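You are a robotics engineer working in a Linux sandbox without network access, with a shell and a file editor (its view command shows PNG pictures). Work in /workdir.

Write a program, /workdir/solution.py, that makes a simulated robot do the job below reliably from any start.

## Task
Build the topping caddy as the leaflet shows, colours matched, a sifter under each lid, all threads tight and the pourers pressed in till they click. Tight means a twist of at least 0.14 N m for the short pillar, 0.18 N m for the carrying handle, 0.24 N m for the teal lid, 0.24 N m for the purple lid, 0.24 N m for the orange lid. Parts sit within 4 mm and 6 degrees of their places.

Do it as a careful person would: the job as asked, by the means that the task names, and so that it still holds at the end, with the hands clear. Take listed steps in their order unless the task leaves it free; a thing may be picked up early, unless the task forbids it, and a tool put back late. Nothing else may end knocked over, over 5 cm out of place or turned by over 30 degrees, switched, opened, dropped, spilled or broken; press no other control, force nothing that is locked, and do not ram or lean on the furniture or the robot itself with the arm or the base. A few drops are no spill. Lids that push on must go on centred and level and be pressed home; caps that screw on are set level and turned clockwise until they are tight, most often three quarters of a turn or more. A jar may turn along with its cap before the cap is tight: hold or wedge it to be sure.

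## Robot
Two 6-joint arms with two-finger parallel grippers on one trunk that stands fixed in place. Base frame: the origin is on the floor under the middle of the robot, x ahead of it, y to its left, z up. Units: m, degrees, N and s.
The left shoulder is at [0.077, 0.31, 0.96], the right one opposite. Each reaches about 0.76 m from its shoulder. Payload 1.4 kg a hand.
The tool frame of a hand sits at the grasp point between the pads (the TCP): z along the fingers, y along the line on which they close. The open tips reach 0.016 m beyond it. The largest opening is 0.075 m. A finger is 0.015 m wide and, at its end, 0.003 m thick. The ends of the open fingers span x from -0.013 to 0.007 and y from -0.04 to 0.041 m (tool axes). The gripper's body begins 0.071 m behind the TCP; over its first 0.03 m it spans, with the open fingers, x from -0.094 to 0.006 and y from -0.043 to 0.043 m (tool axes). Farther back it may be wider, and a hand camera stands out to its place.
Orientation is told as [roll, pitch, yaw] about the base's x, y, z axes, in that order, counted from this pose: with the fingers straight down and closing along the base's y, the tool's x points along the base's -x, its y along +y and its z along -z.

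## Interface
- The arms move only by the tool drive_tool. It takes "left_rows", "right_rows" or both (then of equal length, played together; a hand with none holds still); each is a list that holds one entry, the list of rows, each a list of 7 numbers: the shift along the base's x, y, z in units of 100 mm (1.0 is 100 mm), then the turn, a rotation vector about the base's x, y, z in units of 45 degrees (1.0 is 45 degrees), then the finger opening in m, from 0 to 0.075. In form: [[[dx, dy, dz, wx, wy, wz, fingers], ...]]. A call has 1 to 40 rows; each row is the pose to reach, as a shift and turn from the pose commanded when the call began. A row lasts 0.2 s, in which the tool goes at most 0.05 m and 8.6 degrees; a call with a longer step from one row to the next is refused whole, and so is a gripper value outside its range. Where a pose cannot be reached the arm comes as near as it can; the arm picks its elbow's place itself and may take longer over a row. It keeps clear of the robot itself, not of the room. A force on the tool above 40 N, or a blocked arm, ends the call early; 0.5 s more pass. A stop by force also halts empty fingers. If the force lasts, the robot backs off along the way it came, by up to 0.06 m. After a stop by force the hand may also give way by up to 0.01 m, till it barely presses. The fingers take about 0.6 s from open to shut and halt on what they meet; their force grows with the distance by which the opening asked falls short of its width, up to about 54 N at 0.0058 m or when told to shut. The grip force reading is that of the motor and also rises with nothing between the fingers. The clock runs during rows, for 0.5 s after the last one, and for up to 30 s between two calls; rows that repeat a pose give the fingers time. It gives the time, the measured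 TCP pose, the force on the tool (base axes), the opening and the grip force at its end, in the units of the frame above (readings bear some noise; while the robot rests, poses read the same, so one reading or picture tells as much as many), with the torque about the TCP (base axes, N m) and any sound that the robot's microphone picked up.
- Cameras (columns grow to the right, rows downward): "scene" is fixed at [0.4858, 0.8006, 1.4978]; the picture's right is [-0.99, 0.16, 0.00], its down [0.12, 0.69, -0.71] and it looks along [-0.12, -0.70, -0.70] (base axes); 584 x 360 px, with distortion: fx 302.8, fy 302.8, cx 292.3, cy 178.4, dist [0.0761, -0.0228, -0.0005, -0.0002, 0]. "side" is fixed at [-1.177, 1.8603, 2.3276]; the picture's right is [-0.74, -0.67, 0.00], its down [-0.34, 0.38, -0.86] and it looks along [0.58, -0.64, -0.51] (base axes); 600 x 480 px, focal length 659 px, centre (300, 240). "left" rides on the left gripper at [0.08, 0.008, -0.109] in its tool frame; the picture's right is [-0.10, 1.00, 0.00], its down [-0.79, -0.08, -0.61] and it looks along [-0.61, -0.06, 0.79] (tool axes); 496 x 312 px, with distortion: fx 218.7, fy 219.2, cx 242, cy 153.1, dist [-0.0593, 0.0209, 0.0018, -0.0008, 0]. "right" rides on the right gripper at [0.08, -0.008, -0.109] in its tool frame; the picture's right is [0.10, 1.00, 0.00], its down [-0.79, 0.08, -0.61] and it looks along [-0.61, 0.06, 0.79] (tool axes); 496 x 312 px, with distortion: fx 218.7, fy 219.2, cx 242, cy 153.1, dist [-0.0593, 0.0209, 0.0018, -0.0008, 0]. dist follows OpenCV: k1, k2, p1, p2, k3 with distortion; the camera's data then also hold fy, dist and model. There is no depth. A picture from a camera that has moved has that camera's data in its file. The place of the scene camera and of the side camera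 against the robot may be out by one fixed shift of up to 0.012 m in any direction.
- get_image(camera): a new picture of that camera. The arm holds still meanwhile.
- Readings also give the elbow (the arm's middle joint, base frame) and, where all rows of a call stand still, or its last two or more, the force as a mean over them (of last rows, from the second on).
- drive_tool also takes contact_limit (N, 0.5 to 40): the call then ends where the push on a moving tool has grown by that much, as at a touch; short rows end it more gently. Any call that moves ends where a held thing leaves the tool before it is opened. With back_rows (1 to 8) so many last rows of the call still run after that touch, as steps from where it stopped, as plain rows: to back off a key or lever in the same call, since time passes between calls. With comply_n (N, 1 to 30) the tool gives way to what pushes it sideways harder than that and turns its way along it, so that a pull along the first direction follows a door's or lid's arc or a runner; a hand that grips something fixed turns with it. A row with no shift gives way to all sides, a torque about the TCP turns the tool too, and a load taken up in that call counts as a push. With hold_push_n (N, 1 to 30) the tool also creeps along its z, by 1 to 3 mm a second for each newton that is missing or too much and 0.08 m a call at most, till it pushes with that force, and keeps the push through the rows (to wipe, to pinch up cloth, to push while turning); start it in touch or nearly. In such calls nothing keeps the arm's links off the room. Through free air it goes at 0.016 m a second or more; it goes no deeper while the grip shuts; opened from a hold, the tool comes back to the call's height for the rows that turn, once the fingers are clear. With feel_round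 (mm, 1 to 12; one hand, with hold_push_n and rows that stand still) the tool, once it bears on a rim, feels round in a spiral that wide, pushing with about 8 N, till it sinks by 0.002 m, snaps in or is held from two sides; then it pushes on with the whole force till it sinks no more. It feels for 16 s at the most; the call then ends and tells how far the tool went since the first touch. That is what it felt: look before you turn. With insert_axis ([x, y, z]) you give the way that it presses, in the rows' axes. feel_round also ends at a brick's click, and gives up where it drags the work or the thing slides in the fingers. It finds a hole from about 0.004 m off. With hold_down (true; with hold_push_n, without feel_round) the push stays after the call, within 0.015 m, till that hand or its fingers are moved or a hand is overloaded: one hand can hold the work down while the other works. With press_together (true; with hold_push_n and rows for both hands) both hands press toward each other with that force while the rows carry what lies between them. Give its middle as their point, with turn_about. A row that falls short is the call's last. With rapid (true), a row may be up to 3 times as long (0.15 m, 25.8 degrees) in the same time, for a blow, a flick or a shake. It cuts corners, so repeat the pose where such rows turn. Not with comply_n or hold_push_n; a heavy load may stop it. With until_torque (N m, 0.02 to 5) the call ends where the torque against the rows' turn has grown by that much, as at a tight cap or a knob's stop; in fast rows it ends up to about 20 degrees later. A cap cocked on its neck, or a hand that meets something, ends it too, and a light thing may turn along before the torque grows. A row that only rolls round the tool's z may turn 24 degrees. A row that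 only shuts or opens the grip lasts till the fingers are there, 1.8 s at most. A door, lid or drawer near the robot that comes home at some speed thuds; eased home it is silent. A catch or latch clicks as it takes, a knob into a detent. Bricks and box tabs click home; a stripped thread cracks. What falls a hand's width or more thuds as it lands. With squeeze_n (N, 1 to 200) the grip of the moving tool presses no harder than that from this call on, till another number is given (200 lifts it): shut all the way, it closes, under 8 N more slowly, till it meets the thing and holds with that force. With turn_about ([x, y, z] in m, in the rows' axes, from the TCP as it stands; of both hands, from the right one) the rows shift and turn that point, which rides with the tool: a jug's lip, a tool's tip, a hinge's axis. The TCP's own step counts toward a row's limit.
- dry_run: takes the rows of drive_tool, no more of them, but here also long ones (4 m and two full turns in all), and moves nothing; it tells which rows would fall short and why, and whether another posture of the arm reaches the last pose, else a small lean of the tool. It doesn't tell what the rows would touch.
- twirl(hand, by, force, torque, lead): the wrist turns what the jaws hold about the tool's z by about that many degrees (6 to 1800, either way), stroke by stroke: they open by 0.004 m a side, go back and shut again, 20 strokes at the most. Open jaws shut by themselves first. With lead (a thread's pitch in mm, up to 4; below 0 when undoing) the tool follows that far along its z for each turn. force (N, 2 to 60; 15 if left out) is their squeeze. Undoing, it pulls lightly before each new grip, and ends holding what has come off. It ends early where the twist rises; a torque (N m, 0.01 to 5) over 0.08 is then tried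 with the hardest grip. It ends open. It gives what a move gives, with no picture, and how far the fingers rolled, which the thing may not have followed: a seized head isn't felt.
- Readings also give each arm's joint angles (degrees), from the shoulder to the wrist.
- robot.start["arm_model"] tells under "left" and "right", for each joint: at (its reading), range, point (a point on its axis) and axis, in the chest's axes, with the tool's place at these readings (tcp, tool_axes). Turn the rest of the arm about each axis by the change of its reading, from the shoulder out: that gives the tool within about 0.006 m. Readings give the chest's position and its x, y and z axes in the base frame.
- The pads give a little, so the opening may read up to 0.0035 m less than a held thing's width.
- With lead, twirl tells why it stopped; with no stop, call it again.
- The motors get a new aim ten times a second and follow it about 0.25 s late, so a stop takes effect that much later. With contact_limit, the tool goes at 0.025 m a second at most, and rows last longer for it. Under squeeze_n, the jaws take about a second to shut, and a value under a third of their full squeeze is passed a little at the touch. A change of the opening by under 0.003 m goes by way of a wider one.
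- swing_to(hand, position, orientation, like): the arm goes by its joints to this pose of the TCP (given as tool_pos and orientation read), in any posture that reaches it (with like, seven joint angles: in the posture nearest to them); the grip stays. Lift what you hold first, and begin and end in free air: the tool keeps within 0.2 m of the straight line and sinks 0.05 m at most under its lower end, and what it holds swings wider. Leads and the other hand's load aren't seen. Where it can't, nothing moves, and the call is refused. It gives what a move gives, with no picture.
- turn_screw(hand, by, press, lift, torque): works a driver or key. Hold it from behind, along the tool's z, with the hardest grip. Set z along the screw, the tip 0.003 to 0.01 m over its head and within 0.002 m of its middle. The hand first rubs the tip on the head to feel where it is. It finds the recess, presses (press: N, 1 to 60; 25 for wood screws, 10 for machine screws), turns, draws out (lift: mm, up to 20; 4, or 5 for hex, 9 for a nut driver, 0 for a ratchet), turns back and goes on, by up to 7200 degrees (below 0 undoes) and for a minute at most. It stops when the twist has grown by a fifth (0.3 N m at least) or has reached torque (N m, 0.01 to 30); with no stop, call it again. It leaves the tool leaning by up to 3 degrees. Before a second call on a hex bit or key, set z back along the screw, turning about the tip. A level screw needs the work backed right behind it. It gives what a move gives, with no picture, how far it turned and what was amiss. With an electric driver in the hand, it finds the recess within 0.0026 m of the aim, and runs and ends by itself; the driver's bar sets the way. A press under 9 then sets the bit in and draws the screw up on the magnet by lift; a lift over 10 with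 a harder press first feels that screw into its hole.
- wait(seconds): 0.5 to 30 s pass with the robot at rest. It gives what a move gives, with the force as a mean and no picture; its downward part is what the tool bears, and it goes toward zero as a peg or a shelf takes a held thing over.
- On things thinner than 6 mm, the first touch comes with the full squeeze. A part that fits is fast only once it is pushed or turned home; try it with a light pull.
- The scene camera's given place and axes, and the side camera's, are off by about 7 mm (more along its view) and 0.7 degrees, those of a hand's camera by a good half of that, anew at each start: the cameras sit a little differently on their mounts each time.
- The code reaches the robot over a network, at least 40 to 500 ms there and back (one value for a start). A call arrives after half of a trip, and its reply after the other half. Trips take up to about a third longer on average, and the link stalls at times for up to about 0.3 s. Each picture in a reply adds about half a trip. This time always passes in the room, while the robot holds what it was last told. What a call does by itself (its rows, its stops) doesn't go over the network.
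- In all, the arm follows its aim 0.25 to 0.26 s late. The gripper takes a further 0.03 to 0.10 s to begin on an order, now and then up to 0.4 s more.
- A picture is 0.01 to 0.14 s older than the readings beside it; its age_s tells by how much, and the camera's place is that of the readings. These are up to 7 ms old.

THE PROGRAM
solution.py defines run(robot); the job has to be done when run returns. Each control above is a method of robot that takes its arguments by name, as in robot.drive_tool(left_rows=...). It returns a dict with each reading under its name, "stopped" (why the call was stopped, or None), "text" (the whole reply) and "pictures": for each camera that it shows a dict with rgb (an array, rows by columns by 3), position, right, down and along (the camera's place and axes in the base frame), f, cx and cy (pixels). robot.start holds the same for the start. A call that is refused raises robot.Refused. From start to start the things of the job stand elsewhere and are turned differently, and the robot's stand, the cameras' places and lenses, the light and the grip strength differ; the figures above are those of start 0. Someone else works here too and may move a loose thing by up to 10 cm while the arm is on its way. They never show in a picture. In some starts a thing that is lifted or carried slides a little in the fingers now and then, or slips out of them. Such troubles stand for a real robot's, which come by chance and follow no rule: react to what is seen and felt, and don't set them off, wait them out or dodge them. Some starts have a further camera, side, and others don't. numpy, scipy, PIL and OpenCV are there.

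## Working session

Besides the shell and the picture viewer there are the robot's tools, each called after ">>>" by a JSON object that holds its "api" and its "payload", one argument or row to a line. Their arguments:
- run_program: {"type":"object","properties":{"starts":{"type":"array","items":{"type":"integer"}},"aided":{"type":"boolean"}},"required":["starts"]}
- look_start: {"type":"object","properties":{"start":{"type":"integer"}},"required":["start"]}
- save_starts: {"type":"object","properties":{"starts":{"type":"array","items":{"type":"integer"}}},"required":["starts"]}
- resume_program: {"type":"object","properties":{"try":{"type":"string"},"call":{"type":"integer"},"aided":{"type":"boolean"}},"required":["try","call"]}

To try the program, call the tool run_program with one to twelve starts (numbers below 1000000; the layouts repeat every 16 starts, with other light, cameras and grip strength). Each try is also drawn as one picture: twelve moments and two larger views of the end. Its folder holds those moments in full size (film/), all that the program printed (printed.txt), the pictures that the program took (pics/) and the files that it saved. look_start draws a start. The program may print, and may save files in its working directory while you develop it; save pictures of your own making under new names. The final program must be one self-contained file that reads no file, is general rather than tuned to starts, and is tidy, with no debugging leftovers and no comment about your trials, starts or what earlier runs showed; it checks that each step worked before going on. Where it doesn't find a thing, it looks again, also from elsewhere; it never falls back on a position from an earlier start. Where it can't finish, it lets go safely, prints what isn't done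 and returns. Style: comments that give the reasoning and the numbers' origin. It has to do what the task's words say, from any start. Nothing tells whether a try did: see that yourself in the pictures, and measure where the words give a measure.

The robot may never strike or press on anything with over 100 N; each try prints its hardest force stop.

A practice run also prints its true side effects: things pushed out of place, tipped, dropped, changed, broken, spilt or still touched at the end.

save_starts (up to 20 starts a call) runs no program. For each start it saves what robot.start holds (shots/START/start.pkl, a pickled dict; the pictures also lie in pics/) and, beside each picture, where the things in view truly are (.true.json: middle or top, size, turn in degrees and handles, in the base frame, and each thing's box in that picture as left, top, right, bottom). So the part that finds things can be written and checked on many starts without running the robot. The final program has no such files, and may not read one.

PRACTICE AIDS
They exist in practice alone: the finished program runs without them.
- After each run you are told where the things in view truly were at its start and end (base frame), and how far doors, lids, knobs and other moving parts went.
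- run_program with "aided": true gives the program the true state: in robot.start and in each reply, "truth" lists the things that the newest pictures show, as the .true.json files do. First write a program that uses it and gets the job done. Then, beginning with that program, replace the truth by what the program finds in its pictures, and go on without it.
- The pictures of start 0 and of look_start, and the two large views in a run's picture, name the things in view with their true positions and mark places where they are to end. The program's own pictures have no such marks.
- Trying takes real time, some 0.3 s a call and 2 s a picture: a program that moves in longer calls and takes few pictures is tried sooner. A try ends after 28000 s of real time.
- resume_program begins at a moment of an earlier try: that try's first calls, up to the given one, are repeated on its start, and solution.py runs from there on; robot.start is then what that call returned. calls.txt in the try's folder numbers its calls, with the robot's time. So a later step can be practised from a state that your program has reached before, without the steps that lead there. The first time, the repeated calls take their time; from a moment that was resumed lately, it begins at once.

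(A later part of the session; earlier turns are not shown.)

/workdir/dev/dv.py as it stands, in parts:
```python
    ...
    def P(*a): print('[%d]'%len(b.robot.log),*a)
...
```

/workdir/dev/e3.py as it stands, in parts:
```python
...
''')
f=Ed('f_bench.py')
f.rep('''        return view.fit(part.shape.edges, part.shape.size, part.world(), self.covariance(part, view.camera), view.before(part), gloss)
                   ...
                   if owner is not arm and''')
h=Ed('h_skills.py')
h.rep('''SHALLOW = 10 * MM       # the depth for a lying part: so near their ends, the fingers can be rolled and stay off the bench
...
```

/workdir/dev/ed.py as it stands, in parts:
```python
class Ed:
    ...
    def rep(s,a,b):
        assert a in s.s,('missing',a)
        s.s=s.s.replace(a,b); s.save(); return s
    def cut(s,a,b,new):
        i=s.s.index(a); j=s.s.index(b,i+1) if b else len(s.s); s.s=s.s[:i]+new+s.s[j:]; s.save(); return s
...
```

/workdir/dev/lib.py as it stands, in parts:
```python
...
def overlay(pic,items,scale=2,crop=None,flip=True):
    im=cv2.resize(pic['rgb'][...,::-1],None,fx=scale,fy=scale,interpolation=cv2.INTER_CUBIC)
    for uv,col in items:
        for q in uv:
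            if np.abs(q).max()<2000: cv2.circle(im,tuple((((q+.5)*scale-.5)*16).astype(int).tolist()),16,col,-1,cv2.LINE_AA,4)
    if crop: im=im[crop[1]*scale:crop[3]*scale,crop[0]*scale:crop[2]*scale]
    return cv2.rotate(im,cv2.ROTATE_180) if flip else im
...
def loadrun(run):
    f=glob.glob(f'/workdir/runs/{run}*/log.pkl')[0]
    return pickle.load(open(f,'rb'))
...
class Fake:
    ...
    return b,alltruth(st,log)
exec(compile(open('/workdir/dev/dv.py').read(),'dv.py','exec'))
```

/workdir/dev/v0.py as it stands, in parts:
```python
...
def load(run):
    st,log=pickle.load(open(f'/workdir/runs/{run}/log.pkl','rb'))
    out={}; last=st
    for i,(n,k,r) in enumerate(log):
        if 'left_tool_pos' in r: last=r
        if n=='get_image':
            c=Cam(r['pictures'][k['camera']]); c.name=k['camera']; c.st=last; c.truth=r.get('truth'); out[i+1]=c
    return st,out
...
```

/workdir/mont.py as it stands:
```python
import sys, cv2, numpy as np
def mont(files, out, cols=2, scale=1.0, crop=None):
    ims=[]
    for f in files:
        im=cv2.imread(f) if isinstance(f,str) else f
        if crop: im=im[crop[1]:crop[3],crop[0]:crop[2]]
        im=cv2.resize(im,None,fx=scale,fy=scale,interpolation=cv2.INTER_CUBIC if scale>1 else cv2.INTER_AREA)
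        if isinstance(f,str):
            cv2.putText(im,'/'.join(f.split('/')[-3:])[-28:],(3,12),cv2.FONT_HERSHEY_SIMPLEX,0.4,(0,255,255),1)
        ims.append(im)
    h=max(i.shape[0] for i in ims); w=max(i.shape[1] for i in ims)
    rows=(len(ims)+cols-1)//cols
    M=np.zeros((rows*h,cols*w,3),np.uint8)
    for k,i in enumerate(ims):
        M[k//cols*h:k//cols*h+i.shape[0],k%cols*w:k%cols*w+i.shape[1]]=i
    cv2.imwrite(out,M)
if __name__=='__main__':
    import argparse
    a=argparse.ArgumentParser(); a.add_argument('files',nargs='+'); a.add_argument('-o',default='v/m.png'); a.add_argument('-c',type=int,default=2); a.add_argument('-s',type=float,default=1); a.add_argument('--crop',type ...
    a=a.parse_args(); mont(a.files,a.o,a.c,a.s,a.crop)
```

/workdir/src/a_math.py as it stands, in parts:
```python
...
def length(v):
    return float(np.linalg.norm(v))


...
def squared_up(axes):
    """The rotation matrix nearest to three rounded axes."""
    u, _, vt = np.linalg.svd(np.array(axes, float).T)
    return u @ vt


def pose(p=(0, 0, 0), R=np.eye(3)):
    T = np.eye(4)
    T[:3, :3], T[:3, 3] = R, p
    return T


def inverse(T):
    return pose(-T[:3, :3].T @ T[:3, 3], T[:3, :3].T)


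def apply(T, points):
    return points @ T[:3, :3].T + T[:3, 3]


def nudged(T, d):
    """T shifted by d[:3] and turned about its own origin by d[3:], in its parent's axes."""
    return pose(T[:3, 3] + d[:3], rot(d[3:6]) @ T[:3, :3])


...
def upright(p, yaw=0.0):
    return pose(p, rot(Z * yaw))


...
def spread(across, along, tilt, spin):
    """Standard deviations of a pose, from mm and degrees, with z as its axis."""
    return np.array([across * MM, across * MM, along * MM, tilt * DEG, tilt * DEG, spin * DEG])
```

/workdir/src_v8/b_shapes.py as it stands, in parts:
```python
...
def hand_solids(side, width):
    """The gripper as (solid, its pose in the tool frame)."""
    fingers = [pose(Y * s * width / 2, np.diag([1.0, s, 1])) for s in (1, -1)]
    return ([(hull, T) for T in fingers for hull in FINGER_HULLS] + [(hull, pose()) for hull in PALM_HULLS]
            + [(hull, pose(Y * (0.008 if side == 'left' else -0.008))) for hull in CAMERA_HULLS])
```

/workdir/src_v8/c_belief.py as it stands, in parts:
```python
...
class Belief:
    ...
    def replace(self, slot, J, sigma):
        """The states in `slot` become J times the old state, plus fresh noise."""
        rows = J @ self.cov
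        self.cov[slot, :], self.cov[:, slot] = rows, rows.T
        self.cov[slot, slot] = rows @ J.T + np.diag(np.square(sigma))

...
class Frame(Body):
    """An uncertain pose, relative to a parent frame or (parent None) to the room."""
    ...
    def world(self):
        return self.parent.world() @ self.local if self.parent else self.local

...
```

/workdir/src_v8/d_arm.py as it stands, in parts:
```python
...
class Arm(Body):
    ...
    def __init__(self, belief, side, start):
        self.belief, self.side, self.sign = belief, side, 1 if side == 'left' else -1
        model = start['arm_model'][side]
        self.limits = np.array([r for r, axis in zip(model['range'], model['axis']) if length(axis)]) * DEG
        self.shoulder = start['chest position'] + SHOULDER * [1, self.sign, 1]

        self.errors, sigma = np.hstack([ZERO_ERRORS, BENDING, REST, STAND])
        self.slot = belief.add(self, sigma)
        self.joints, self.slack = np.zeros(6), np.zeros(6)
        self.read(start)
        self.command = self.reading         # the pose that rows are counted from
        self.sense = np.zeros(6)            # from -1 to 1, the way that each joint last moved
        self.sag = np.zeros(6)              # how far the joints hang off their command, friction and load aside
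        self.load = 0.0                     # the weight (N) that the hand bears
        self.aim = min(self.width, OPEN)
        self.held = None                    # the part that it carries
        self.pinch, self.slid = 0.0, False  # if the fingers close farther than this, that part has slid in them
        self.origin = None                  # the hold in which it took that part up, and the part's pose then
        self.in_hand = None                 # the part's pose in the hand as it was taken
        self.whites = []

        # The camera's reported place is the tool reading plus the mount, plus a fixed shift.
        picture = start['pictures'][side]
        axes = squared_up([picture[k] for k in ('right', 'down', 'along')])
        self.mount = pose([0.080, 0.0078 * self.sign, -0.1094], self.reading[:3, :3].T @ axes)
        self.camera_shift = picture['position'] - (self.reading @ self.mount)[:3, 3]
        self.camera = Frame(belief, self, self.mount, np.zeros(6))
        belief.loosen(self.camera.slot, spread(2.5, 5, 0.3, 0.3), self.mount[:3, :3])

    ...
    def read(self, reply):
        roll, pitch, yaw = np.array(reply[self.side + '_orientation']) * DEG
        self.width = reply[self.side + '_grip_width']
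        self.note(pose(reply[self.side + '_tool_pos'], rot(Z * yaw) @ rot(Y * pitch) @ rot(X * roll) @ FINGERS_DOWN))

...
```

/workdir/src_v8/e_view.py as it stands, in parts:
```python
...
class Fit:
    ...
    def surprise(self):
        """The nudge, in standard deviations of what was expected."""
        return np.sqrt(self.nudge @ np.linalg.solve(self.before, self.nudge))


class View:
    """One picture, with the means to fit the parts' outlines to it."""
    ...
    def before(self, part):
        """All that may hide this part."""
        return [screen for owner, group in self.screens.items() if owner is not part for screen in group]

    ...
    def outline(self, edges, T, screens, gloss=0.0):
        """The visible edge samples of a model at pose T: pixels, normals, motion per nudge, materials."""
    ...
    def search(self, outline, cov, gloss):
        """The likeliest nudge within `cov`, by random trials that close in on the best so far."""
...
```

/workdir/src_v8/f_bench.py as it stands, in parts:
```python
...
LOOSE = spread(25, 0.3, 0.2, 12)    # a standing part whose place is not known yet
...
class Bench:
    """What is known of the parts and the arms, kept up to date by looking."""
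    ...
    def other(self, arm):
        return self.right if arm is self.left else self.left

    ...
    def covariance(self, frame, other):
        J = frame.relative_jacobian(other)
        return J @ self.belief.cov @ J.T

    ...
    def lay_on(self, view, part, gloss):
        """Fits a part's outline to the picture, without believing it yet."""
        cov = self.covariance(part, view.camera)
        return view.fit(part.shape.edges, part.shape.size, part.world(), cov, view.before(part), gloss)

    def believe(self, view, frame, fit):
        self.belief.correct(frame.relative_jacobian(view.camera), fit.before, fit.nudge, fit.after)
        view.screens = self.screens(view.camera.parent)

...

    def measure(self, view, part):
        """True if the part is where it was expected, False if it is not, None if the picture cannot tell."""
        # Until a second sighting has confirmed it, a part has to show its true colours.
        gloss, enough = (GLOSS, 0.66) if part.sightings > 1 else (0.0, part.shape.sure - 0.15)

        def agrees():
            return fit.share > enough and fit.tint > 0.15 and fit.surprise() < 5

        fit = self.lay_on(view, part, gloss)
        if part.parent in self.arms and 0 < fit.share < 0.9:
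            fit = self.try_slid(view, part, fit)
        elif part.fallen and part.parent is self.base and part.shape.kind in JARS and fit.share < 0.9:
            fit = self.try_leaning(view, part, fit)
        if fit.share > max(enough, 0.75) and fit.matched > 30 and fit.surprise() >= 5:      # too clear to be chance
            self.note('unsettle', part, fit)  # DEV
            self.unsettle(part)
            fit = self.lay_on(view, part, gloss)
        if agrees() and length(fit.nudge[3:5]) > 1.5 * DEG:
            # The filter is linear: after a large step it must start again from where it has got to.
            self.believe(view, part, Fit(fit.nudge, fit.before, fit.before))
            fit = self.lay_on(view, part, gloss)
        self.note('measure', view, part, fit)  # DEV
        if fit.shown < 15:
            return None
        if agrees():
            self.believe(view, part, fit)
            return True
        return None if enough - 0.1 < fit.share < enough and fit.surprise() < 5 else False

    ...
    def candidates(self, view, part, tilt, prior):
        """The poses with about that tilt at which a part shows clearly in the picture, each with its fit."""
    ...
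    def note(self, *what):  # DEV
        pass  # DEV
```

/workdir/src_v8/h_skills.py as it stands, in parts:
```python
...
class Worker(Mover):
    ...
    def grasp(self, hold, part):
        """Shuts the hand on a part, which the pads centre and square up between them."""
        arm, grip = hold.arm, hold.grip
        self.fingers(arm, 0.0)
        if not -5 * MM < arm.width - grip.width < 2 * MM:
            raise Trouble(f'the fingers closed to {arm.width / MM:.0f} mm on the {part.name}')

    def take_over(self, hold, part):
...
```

```bash
cd /workdir/dev; cat > t113.py <<'E'
import lib, json, pickle
from lib import *
from PIL import Image
d='/workdir/runs/047_start113/pics/'
st,log=loadrun('048_start113')
def pic(n):
    p=json.load(open(d+n+'.json')); p['rgb']=np.array(Image.open(d+n+'.png').convert('RGB')); return p
r=Fake(); r.start=st
ims=[]
for n in ['167_left','170_left','171_left','183_left','187_left','199_left','204_left','218_left','222_left']:
    p=pic(n)
    out=[]
    for name,xy in (('old',(0.595,0.353)),('true',(0.570,0.284))):
        b=Bench(r)
        # pose of the camera as read, with the usual doubt
        arm=b.left
        C=pose(np.array(p['position'])-arm.camera_shift, squared_up([p[k] for k in ('right','down','along')]))
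        T=C@inverse(arm.mount)
        cam=Frame(b.belief,None,C,spread(6,6,2.5,2.5))
        v=View(p,cam,[])
        b.plate.put(None,upright((*xy,TABLE),-102*DEG),spread(2,0.3,0.2,1)); b.plate.known=True
        scr=[(s,inverse(T@S),apply(T@S,s.centre),s.size,2*MM) for s,S in hand_solids('left',0.044) if s not in CAMERA_HULLS]
        f=v.fit(PLATE.edges,PLATE.size,b.plate.world(),b.covariance(b.plate,cam),scr,GLOSS)
        out.append((name,f.matched,f.shown,round(f.share,2),round(f.surprise(),1) if f.shown else None))
        if f.shown and name=='old':
            o=v.outline(PLATE.edges,nudged(b.plate.world(),f.nudge),scr)
            ims.append(overlay(p,[(o[0],(0,255,0))],1,None,False))
    print(n,out)
mont(ims,'/workdir/v/m113b.png',3)
E
python3 t113.py
```

```text
167_left [('old', 0, 0, 0.0, None), ('true', 0, 0, 0.0, None)]
170_left [('old', 261, 361, 0.72, np.float64(3.0)), ('true', 365, 373, 0.98, np.float64(2.4))]
171_left [('old', 261, 361, 0.72, np.float64(3.0)), ('true', 365, 373, 0.98, np.float64(2.4))]
183_left [('old', 208, 342, 0.61, np.float64(3.4)), ('true', 308, 315, 0.98, np.float64(2.2))]
187_left [('old', 261, 365, 0.72, np.float64(2.9)), ('true', 371, 396, 0.94, np.float64(2.6))]
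199_left [('old', 205, 339, 0.6, np.float64(3.4)), ('true', 308, 313, 0.98, np.float64(2.2))]
204_left [('old', 241, 353, 0.68, np.float64(3.4)), ('true', 270, 272, 0.99, np.float64(2.2))]
218_left [('old', 200, 343, 0.58, np.float64(3.3)), ('true', 302, 315, 0.96, np.float64(2.1))]
222_left [('old', 270, 389, 0.69, np.float64(2.7)), ('true', 375, 380, 0.99, np.float64(2.3))]
```

View /workdir/v/m113b.png

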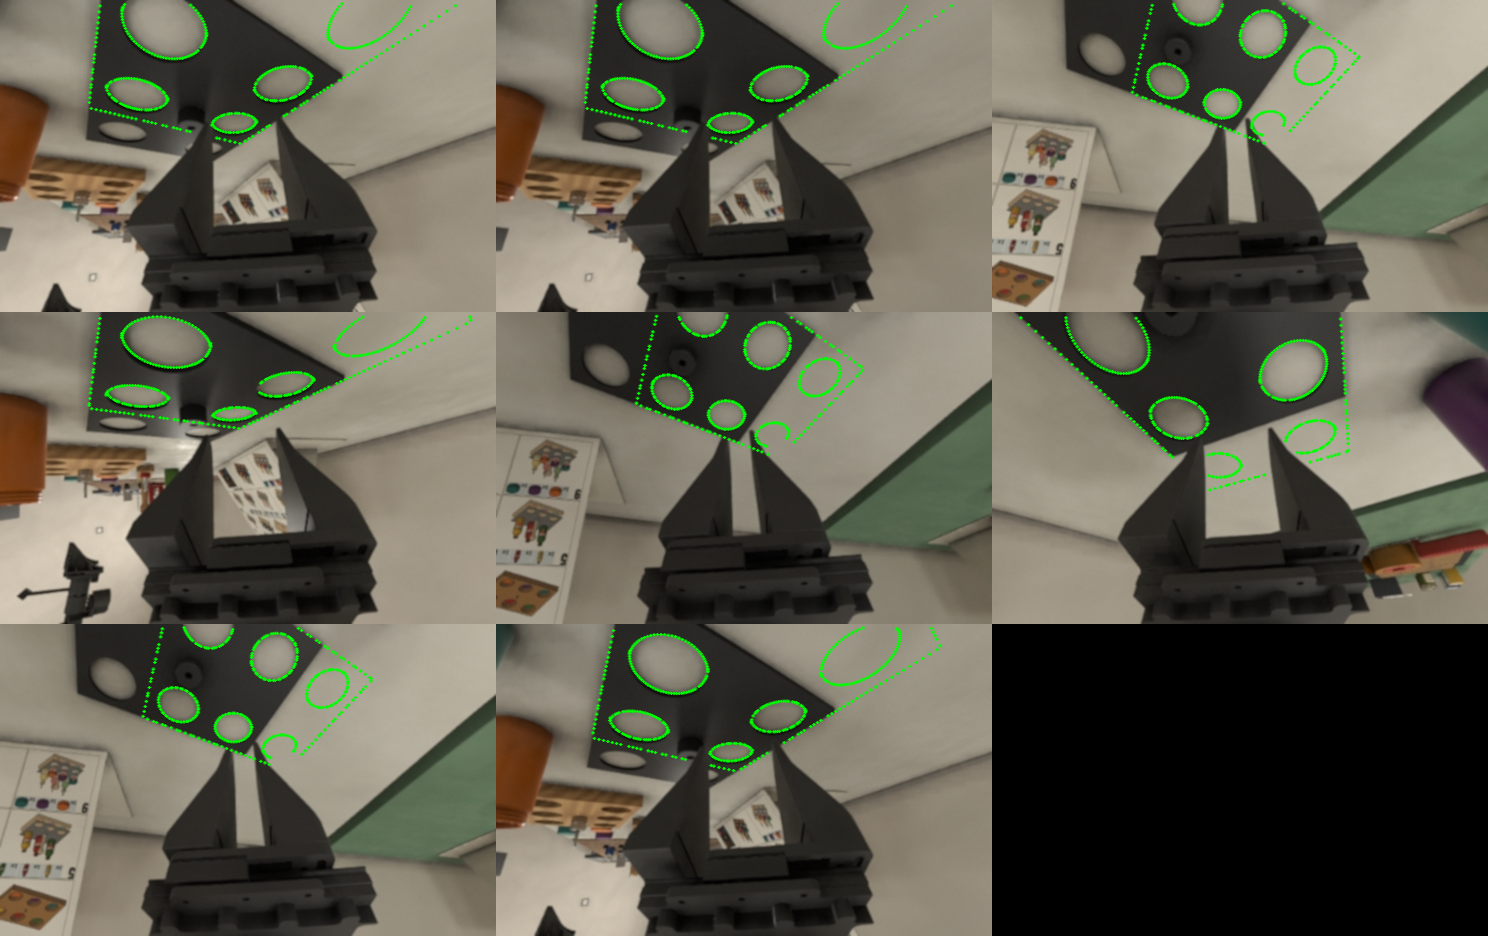

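```bash
cd /workdir; grep -n "sure" src/b_shapes.py; cat dev/dv.py | head -120; grep -h "fingers closed" runs/0{3,4}*/log.txt | sed 's/^\[[0-9]*\] *//' | cut -c1-90 | sort | uniq -c | sort -rn | head -20; python3 - <<'E'
import glob,re,numpy as np
for name,stop in (('plate','plate_in'),('base','plate_in')):
    S=[]
    for f in sorted(glob.glob('/workdir/runs/04[0-8]*/log.txt')+glob.glob('/workdir/runs/03[0-9]*/log.txt')):
        for l in open(f):
            if 'checkpoint '+stop in l: break
            m=re.search(r'see . %s (\d+)/(\d+)'%name,l)
            if m and int(m[2])>15: S.append((int(m[1])/int(m[2]),f.split('/')[3],l.strip()[:70]))
    S.sort(); print(name,len(S),np.percentile([s[0] for s in S],[1,5,25,50]))
    for s in S[:14]: print('  ',s)
E
```

```text
199:        self.sure = SURE.get(kind, 0.7)
228:# Sizes in mm, measured by fitting these models to close-up pictures of the parts.
294:# The gripper in its tool frame, measured in pictures taken by the other hand. A finger is told
# helpers for experiments
import os,glob,time
U=np.repeat([MM,DEG],3)
def ckpt(b,name):
    r=b.robot; n=b.__dict__.pop('note',None); b.robot=None
    t=[x[2]['time_s'] for x in r.log if 'time_s' in x[2]]
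    pickle.dump(b,open(f'ck_{name}.pkl','wb')); b.robot=r
    if n: b.note=n
    print(f'## checkpoint {name} call {len(r.log)} t={t[-1] if t else 0}')
def last(b): return [x[2] for x in b.robot.log[-30:] if 'time_s' in x[2]][-1]
def show(*Ss):
    for i,l in enumerate(LEANS): print('%3.0f'%(l/DEG),*[''.join('.' if v<=0 else str(min(9,int(v*10))) for v in S[i]) for S in Ss])
def tr(b,p):
    if isinstance(p,str): t=[t for t in b.robot.latest if t['name']==p]; t=t[0] if t else None
    elif not isinstance(p,Part): return ''
    else: c=compare(p,getattr(b.robot,'latest',[])); t=c and c[1]
    return '%s %s %s'%((np.array(t['centre'])*1e3).round().astype(int),t['yaw'],t['tilt']) if t else '?'
def watch(b):
    """saves an overlay for each look"""
    os.makedirs('ov',exist_ok=True); old=b.note
    def note(what,*a):
        old(what,*a)
        if what=='look':
            pic=b.robot.log[-1][2]['pictures'][a[0].camera.parent.side]
            cv2.imwrite('ov/%03d.jpg'%len(b.robot.log),drawall(b,a[0],pic))
    b.note=note
def nm(p): return p.name.replace(' ','_')
def err(b,p,ref=None):
    """belief minus truth of p relative to ref, mm"""
    L=getattr(b.robot,'latest',[]); c=compare(p,L); d=ref and compare(ref,L)
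    if not c: return '?'
    return str((c[0]-(d[0] if d else 0)).round().astype(int)).replace('  ',' ')+'t%s'%c[1]['tilt']
def load_ck(run,name):
    b=pickle.load(open(glob.glob(f'/workdir/runs/{run}*/ck_{name}.pkl')[0],'rb')); b.__class__=Job
    b.base.shape,b.plate.shape,b.pillar.shape,b.handle.shape,b.rack.shape=BASE,PLATE,PILLAR,HANDLE,RACK
    for s in b.sifters: s.shape=SIFTER
    for d,f in ((b.cruets,cruet_shape),(b.pourers,pourer_shape),(b.shakers,shaker_shape),(b.lids,lid_shape)):
        for c in d: d[c].shape=(closed_shaker_shape if d[c].shape.kind=='closed shaker' else f)(c)
    return b
def restore(r,run,name):
    b=load_ck(run,name); b.robot=r
    for a in b.arms: a.read(r.start)
    logged(b); return b
def logged(b):
    cur=b.__dict__.get('cur',{}); t0=time.time()
    def P(*a): print('[%d]'%len(b.robot.log),*a)
    def note(what,*a):
        if what=='score': P('score',a[0].name,'%.2f'%a[1])
        if what=='plan':
            cur['p']=a[0]; h=a[1]; P('plan',a[0].name,h.arm.side,'h %.0f lean %.0f head %.0f'%(h.grip.height/MM,h.lean/DEG,h.heading/DEG),'tilt %.0f'%(tilt_of(a[0].world())/DEG))
        if what=='measure' and a[2].shown and (a[1] is cur.get('p') or a[1].carrier() or a[1] is b.base or a[2].shown>14 and a[2].surprise()>=5):
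            f=a[2]; P('   see',a[0].camera.parent.side[0],a[1].name,'%d/%d'%(f.matched,f.shown),'s %.1f'%f.surprise(),(f.nudge/U).round(1))
        if what=='guess' and a[1].fallen and a[2].share>.6: P('   guess',a[1].name,'%d/%d'%(a[2].matched,a[2].shown),'tilt %.0f'%(tilt_of(nudged(a[3],a[2].nudge))/DEG),apply(a[3],a[1].shape.centre))
        if what=='snag': P('   SNAG',a[1].name,'%.1f'%(a[3]/MM),'err',err(b,a[1],a[2].parent),'F',last(b)[a[0].side+'_wrist_force'])
        if what=='unsettle': f=a[1]; P('   UNSETTLE',a[0].name,'%d/%d'%(f.matched,f.shown),'s %.1f'%f.surprise(),(f.nudge/U).round(1))
        if what=='slid': P('   SLID',a[0].name,'%.2f %.2f'%(a[1].share,a[2].share),(a[2].nudge/U).round(1))
        if what=='round': P('   ROUND',a[1].name,'%.1f'%a[2],a[3].round(2))
        if what=='twist': print('     twist',a[2],'%.1f'%(heading_of(a[0].world())/DEG),tr(b,a[1]),tr(b,a[1].parent),tr(b,b.base) if a[1] is b.handle else '')
        if what=='stroke': P('   stroke %.0f'%(heading_of(a[0].world())/DEG),last(b)[a[0].side+'_ft_torque'][2],last(b)[a[0].side+'_wrist_force'],'STOP' if last(b)['stopped'] else '',tr(b,a[1]),tr(b,a[1].parent))
        if what=='doubt': print('    doubt %.2f at %.0f'%(a[0]/MM,a[1]/DEG))
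        if what=='lowered': P('   lowered' if a[3]<a[2].rest+a[2].slack or not a[2].parent else '   BLOCKED',a[1].shape.kind,'%.1f'%((a[3]-max(a[2].rest,0))/MM),(a[2].offset(a[1])/MM).round(1),'err',err(b,a[1],a[2].parent),'F',last(b)[a[0].side+'_wrist_force'])
        if what=='press': P('   press',a[3],b.snaps,(a[2].offset(a[1])/MM).round(1))
        if what=='meeting': P('   meeting %.2f'%a[0],a[1].foot,'%.0f %.0f'%(a[1].heading/DEG,a[1].facing/DEG))
        if what=='drive' and a[1]['stopped'] and 'torque' not in a[1]['stopped']: P('   STOPPED',a[1]['stopped'])
        if what=='drive':
            h=[l for l in a[1]['text'].split('\n') if l.startswith('heard')]
            if h: P('   ',h)
        if what=='trouble': P('TROUBLE',a[0]); b.checkpoint('trouble%d'%len(b.robot.log))
        if what=='done':
            p=a[0].part; P('DONE' if a[0].seat else 'CHECKED',p.name,p.seat and (p.seat.offset(p)/MM).round(1),'t%.1f'%(tilt_of(p.local)/DEG),tr(b,p),tr(b,p.parent),tr(b,b.base),'wall %.0f cpu %.0f'%(time.time()-t0,time.process_time()))
            if a[0].seat: b.checkpoint('done%d'%len(b.finished))
    b.note=note; watch(b)
    def checkpoint(name,*extra):
        b.extra=extra; del b.checkpoint; ckpt(b,name if name[:4] in('done','trou','surv') else '%s_%s'%(nm(cur['p']),name)); b.checkpoint=checkpoint
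    b.checkpoint=checkpoint; b.cur=cur
def whole(r,b=None):
    if b is None: b=Job(r); logged(b)
    g=dict(globals()); g['Job']=lambda r:b
    type(run)(run.__code__,g)(r)
    if b.pending(): raise RuntimeError('stopped at step %d'%b.pending()[0][0])
      1 the fingers closed to 0 mm on the purple lid; trying again
      1 TROUBLE the fingers closed to 0 mm on the purple lid
      1 FATAL the fingers closed to 0 mm on the teal lid [('teal lid', '?')]
plate 154 [0.03630821 0.58355446 0.92284186 0.97059825]
   (0.022922636103151862, '044_start96', '[139]    see r plate 8/349 s 1.2 [ 1.4 -1.1  0.1 -0.   0.   0.7]')
   (0.0335195530726257, '044_start94', '[157]    see l plate 12/358 s 1.3 [ 0.3  0.7  0.   0.  -0.  -1.5]')
   (0.038781163434903045, '044_start89', '[149]    see r plate 14/361 s 1.9 [ 1.9 -2.4  0.   0.   0.   0. ]')
   (0.05099150141643059, '044_start94', '[161]    see r plate 18/353 s 2.7 [ 2.9  1.3 -1.   0.   0.1  4. ]')
   (0.10966057441253264, '036_start52', '[121]    see l plate 42/383 s 1.0 [-0.  -0.9  0.6 -0.  -0.  -0. ]')
   (0.23558897243107768, '036_start51', '[134]    see l plate 94/399 s 6.4 [ 4.5 -3.5  5.6 -0.3 -0.6 -0.1]')
   (0.5706051873198847, '044_start96', '[136]    see l plate 198/347 s 1.8 [-8.1  4.3 -0.2  0.  -0.1 -2.8]')
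   (0.5751445086705202, '044_start96', '[135]    see l plate 199/346 s 8.8 [-8.   4.3  0.1  0.  -0.1 -2.9]')
   (0.5880829015544041, '036_start51', '[135]    see l plate 227/386 s 3.9 [ 17.7 -15.3  -0.5   0.1   0.1   0.')
   (0.5952380952380952, '044_start94', '[158]    see l plate 200/336 s 5.9 [31.5 17.   0.2 -0.   0.  -0.3]')
   (0.6124031007751938, '036_start52', '[122]    see l plate 237/387 s 4.5 [14.5 23.1  0.   0.  -0.   0.6]')
   (0.8, '037_start60', '[153]    see l plate 280/350 s 1.4 [-0.1  1.1  0.9 -0.1 -0.  -0.2]')
   (0.8222811671087533, '044_start95', '[152]    see l plate 310/377 s 0.5 [-0.2  0.3 -0.4 -0.1 -0.   0.2]')
   (0.8578811369509044, '045_start106', '[148]    see l plate 332/387 s 0.4 [-0.2  0.2  0.2 -0.1 -0.  -0. ]')
base 1299 [0.32926421 0.74724717 0.93592449 0.9669967 ]
   (0.0966183574879227, '036_start44', '[164]    see r base 20/207 s 1.5 [-1.2 -0.1 -2.1 -0.1  0.2  0.1]')
   (0.13333333333333333, '036_start44', '[162]    see l base 14/105 s 0.2 [-0.   0.   0.1 -0.   0.   0. ]')
   (0.13592233009708737, '036_start44', '[161]    see l base 14/103 s 0.3 [-0.2  0.2 -0.2  0.   0.   0. ]')
   (0.16666666666666666, '035_start37', '[129]    see l base 80/480 s 1.2 [-0.5 -1.  -0.4 -0.2  0.1 -0.2]')
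   (0.16981132075471697, '036_start45', '[118]    see l base 81/477 s 0.7 [ 0.9 -0.7 -0.6 -0.3 -0.4 -0.3]')
   (0.17073170731707318, '041_start55', '[3]    see r base 7/41 s 0.8 [ 1.6 -1.9  0.1 -0.  -0.  -0.3]')
   (0.1905781584582441, '034_start37', '[279]    see r base 89/467 s 3.1 [  0.9  -7.   -0.3   0.2  -0.2 -17.4]')
   (0.23432343234323433, '034_start34', '[198]    see l base 142/606 s 4.1 [ -1.5  -0.2  -1.7   0.2   0.3 -15.3')
   (0.267515923566879, '034_start37', '[118]    see l base 126/471 s 8.2 [-0.8  1.3  2.8  1.1 -0.7 -9.1]')
   (0.28509719222462204, '034_start37', '[153]    see r base 132/463 s 2.2 [-0.4  0.3 -0.6 -0.1  0.5  3.2]')
   (0.2865731462925852, '034_start38', '[93]    see l base 143/499 s 6.4 [-14.7  -6.7  -5.2   0.1   0.4  -6.3]')
   (0.30317848410757947, '045_start103', '[357]    see r base 124/409 s 2.6 [ 1.1  0.2 -1.1  0.1 -0.4 -0.1]')
   (0.3220338983050847, '045_start103', '[417]    see r base 133/413 s 2.1 [-2.4 -1.1 -0.1 -0.1  0.3  0.2]')
   (0.32941176470588235, '045_start103', '[484]    see r base 140/425 s 2.6 [-2.6 -1.9  0.3 -0.2  0.3  0.3]')
```

```bash
cd /workdir/dev; cat ed.py; cat > e1.py <<'E'
from ed import Ed
Ed('f_bench.py').rep('''    def measure(self, view, part):
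''','''    def fits_elsewhere(self, view, part, fit):
        """A bare board that was moved by about the pitch of its holes still agrees in four of the six."""
        bare = part.shape in (BASE, PLATE) and part.parent is None and not self.plate.seat
        return bare and fit.share < 0.88 and any(
            other.share > fit.share + 0.1 for other, _, _ in self.candidates(view, part, 0, LOOSE))

    def measure(self, view, part):
''').rep('''        fit = self.lay_on(view, part, gloss)
        if part.parent in self.arms and 0 < fit.share < 0.9:
''','''        fit = self.lay_on(view, part, gloss)
        if fit.share > enough - 0.1 and self.fits_elsewhere(view, part, fit):
            self.note('elsewhere', part, fit)  # DEV
            return False
        if part.parent in self.arms and 0 < fit.share < 0.9:
''')
Ed('h_skills.py').rep('''        if not -5 * MM < arm.width - grip.width < 2 * MM:
''','''        if not -5 * MM < arm.width - grip.width < 2 * MM:
            part.known = part.parent is not None        # the picture has misled, so a loose part is sought afresh
''')
E
PYTHONPATH=. python3 e1.py; diff -r ../src ../src_v8
python3 - <<'E'
import re
s=open('/workdir/dev/dv.py').read()
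s=s.replace("        if what=='slid':","        if what=='elsewhere': P('   ELSEWHERE',a[0].name,'%.2f'%a[1].share)\n        if what=='slid':",1)
open('/workdir/dev/dv.py','w').write(s)
E
cat > t113b.py <<'E'
import lib, json, pickle, time
from lib import *
from PIL import Image
d='/workdir/runs/047_start113/pics/'
st,log=loadrun('048_start113')
def pic(n):
    p=json.load(open(d+n+'.json')); p['rgb']=np.array(Image.open(d+n+'.png').convert('RGB')); return p
r=Fake(); r.start=st
for n in ['170_left','183_left','187_left','199_left','204_left','218_left','222_left','235_left','240_left','257_left','276_left','294_left']:
    p=pic(n); out=[]
    for name,xy in (('old',(0.595,0.353)),('true',(0.570,0.284))):
        b=Bench(r); arm=b.left
        C=pose(np.array(p['position'])-arm.camera_shift, squared_up([p[k] for k in ('right','down','along')]))
        T=C@inverse(arm.mount)
        cam=Frame(b.belief,None,C,spread(6,6,2.5,2.5))
        v=View(p,cam,[])
        b.plate.put(None,upright((*xy,TABLE),-102*DEG),spread(2,0.3,0.2,1)); b.plate.known=True; b.plate.sightings=3
        scr=[(s,inverse(T@S),apply(T@S,s.centre),s.size,2*MM) for s,S in hand_solids('left',0.044) if s not in CAMERA_HULLS]
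        v.screens={arm:scr}; b.screens=lambda a:{arm:scr}
        f=b.lay_on(v,b.plate,GLOSS); t=time.time()
        out.append((name,round(f.share,2),b.measure(v,b.plate),round(time.time()-t,2),[round(c[0].share,2) for c in b.candidates(v,b.plate,0,LOOSE)]))
    print(n,out)
E
python3 t113b.py
```

```text
class Ed:
    def __init__(s,f): s.f='/workdir/src/'+f; s.s=open(s.f).read()
    def rep(s,a,b):
        assert a in s.s,('missing',a)
        s.s=s.s.replace(a,b); s.save(); return s
    def cut(s,a,b,new):
        i=s.s.index(a); j=s.s.index(b,i+1) if b else len(s.s); s.s=s.s[:i]+new+s.s[j:]; s.save(); return s
    def save(s): open(s.f,'w').write(s.s)
diff -r ../src/f_bench.py ../src_v8/f_bench.py
140,145d139
<     def fits_elsewhere(self, view, part, fit):
<         """A bare board that was moved by about the pitch of its holes still agrees in four of the six."""
<         bare = part.shape in (BASE, PLATE) and part.parent is None and not self.plate.seat
<         return bare and fit.share < 0.88 and any(
<             other.share > fit.share + 0.1 for other, _, _ in self.candidates(view, part, 0, LOOSE))
< 
155,157d148
<         if fit.share > enough - 0.1 and self.fits_elsewhere(view, part, fit):
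<             self.note('elsewhere', part, fit)  # DEV
<             return False
diff -r ../src/h_skills.py ../src_v8/h_skills.py
214d213
<             part.known = part.parent is not None        # the picture has misled, so a loose part is sought afresh
170_left [('old', 0.72, False, 0.13, [0.98]), ('true', 0.98, True, 0.11, [0.97])]
183_left [('old', 0.61, False, 0.3, [0.98]), ('true', 0.98, True, 0.12, [])]
187_left [('old', 0.72, False, 0.14, [0.95]), ('true', 0.94, True, 0.11, [0.95])]
199_left [('old', 0.6, False, 0.29, [0.98]), ('true', 0.98, True, 0.12, [0.98])]
204_left [('old', 0.68, True, 0.3, [0.74]), ('true', 0.99, True, 0.05, [])]
218_left [('old', 0.58, False, 0.25, [0.95]), ('true', 0.96, True, 0.11, [0.95])]
222_left [('old', 0.69, False, 0.14, [0.98]), ('true', 0.99, True, 0.12, [0.98])]
235_left [('old', 0.6, False, 0.3, [0.96]), ('true', 0.96, True, 0.12, [0.96])]
240_left [('old', 0.66, False, 0.13, [0.94]), ('true', 0.95, True, 0.12, [0.94])]
257_left [('old', 0.71, False, 0.19, [0.98, 0.98]), ('true', 0.97, True, 0.06, [])]
276_left [('old', 0.65, None, 0.28, []), ('true', 0.98, True, 0.05, [])]
294_left [('old', 0.7, False, 0.12, [0.98, 0.7]), ('true', 0.98, True, 0.11, [0.98])]
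```

```bash
cd /workdir/dev; cat > e1.py <<'E'
from ed import Ed
Ed('f_bench.py').cut('    def fits_elsewhere(','    def measure(self, view, part):','''    def fits_elsewhere(self, view, part, fit):
        """A bare board that was moved by about the pitch of its holes still agrees in four of the six."""
        if part.shape not in (BASE, PLATE) or part.parent or self.plate.seat or fit.share > 0.9:
            return False
        T, shape, pitch = nudged(part.world(), fit.nudge), part.shape, length(HOLES[1] - HOLES[0])
        others = [view.fit(shape.edges, shape.size, T @ pose(X * step), fit.after, view.before(part), GLOSS)
                  for step in (-pitch, pitch)]
        self.note('elsewhere', part, fit, others)  # DEV
        return any(other.share > fit.share + 0.1 and other.matched > fit.matched for other in others)

''').rep('''        if fit.share > enough - 0.1 and self.fits_elsewhere(view, part, fit):
            self.note('elsewhere', part, fit)  # DEV
            return False
''','').rep('''        if agrees():
            self.believe(view, part, fit)
''','''        if agrees() and not self.fits_elsewhere(view, part, fit):
            self.believe(view, part, fit)
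''')
E
PYTHONPATH=. python3 e1.py; diff -r ../src ../src_v8
python3 - <<'E'
s=open('/workdir/dev/dv.py').read()
s=s.replace("P('   ELSEWHERE',a[0].name,'%.2f'%a[1].share)","P('   ELSEWHERE?',a[0].name,*['%d/%d'%(f.matched,f.shown) for f in (a[1],*a[2])])",1)
open('/workdir/dev/dv.py','w').write(s)
s=open('/workdir/dev/t113b.py').read()
s=s.replace("b.screens=lambda a:{arm:scr}","b.screens=lambda a:{arm:scr}; b.note=lambda w,*a: w=='elsewhere' and out.append(['%d/%d'%(f.matched,f.shown) for f in (a[1],*a[2])])").replace(",[round(c[0].share,2) for c in b.candidates(v,b.plate,0,LOOSE)]","")
open('/workdir/dev/t113b.py','w').write(s)
E
python3 t113b.py
```

```text
diff -r ../src/f_bench.py ../src_v8/f_bench.py
140,149d139
<     def fits_elsewhere(self, view, part, fit):
<         """A bare board that was moved by about the pitch of its holes still agrees in four of the six."""
<         if part.shape not in (BASE, PLATE) or part.parent or self.plate.seat or fit.share > 0.9:
<             return False
<         T, shape, pitch = nudged(part.world(), fit.nudge), part.shape, length(HOLES[1] - HOLES[0])
<         others = [view.fit(shape.edges, shape.size, T @ pose(X * step), fit.after, view.before(part), GLOSS)
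<                   for step in (-pitch, pitch)]
<         self.note('elsewhere', part, fit, others)  # DEV
<         return any(other.share > fit.share + 0.1 and other.matched > fit.matched for other in others)
< 
174c164
<         if agrees() and not self.fits_elsewhere(view, part, fit):
---
>         if agrees():
diff -r ../src/h_skills.py ../src_v8/h_skills.py
214d213
<             part.known = part.parent is not None        # the picture has misled, so a loose part is sought afresh
170_left [['256/353', '138/243', '357/364'], ('old', 0.72, False, 0.12), ('true', 0.98, True, 0.09)]
183_left [('old', 0.61, None, 0.05), ('true', 0.98, True, 0.1)]
187_left [['261/365', '153/248', '361/383'], ('old', 0.72, False, 0.12), ('true', 0.94, True, 0.09)]
199_left [('old', 0.6, None, 0.05), ('true', 0.98, True, 0.1)]
204_left [['241/353', '171/373', '270/272'], ('old', 0.68, False, 0.07), ('true', 0.99, True, 0.04)]
218_left [('old', 0.58, None, 0.05), ('true', 0.96, True, 0.1)]
222_left [['268/385', '154/272', '375/380'], ('old', 0.69, False, 0.11), ('true', 0.99, True, 0.09)]
235_left [('old', 0.6, None, 0.05), ('true', 0.96, True, 0.1)]
240_left [('old', 0.66, None, 0.04), ('true', 0.95, True, 0.09)]
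257_left [['215/301', '176/275', '276/285'], ('old', 0.71, False, 0.07), ('true', 0.97, True, 0.05)]
276_left [('old', 0.65, None, 0.05), ('true', 0.98, True, 0.04)]
294_left [['263/379', '153/269', '367/375'], ('old', 0.7, False, 0.11), ('true', 0.98, True, 0.09)]
```

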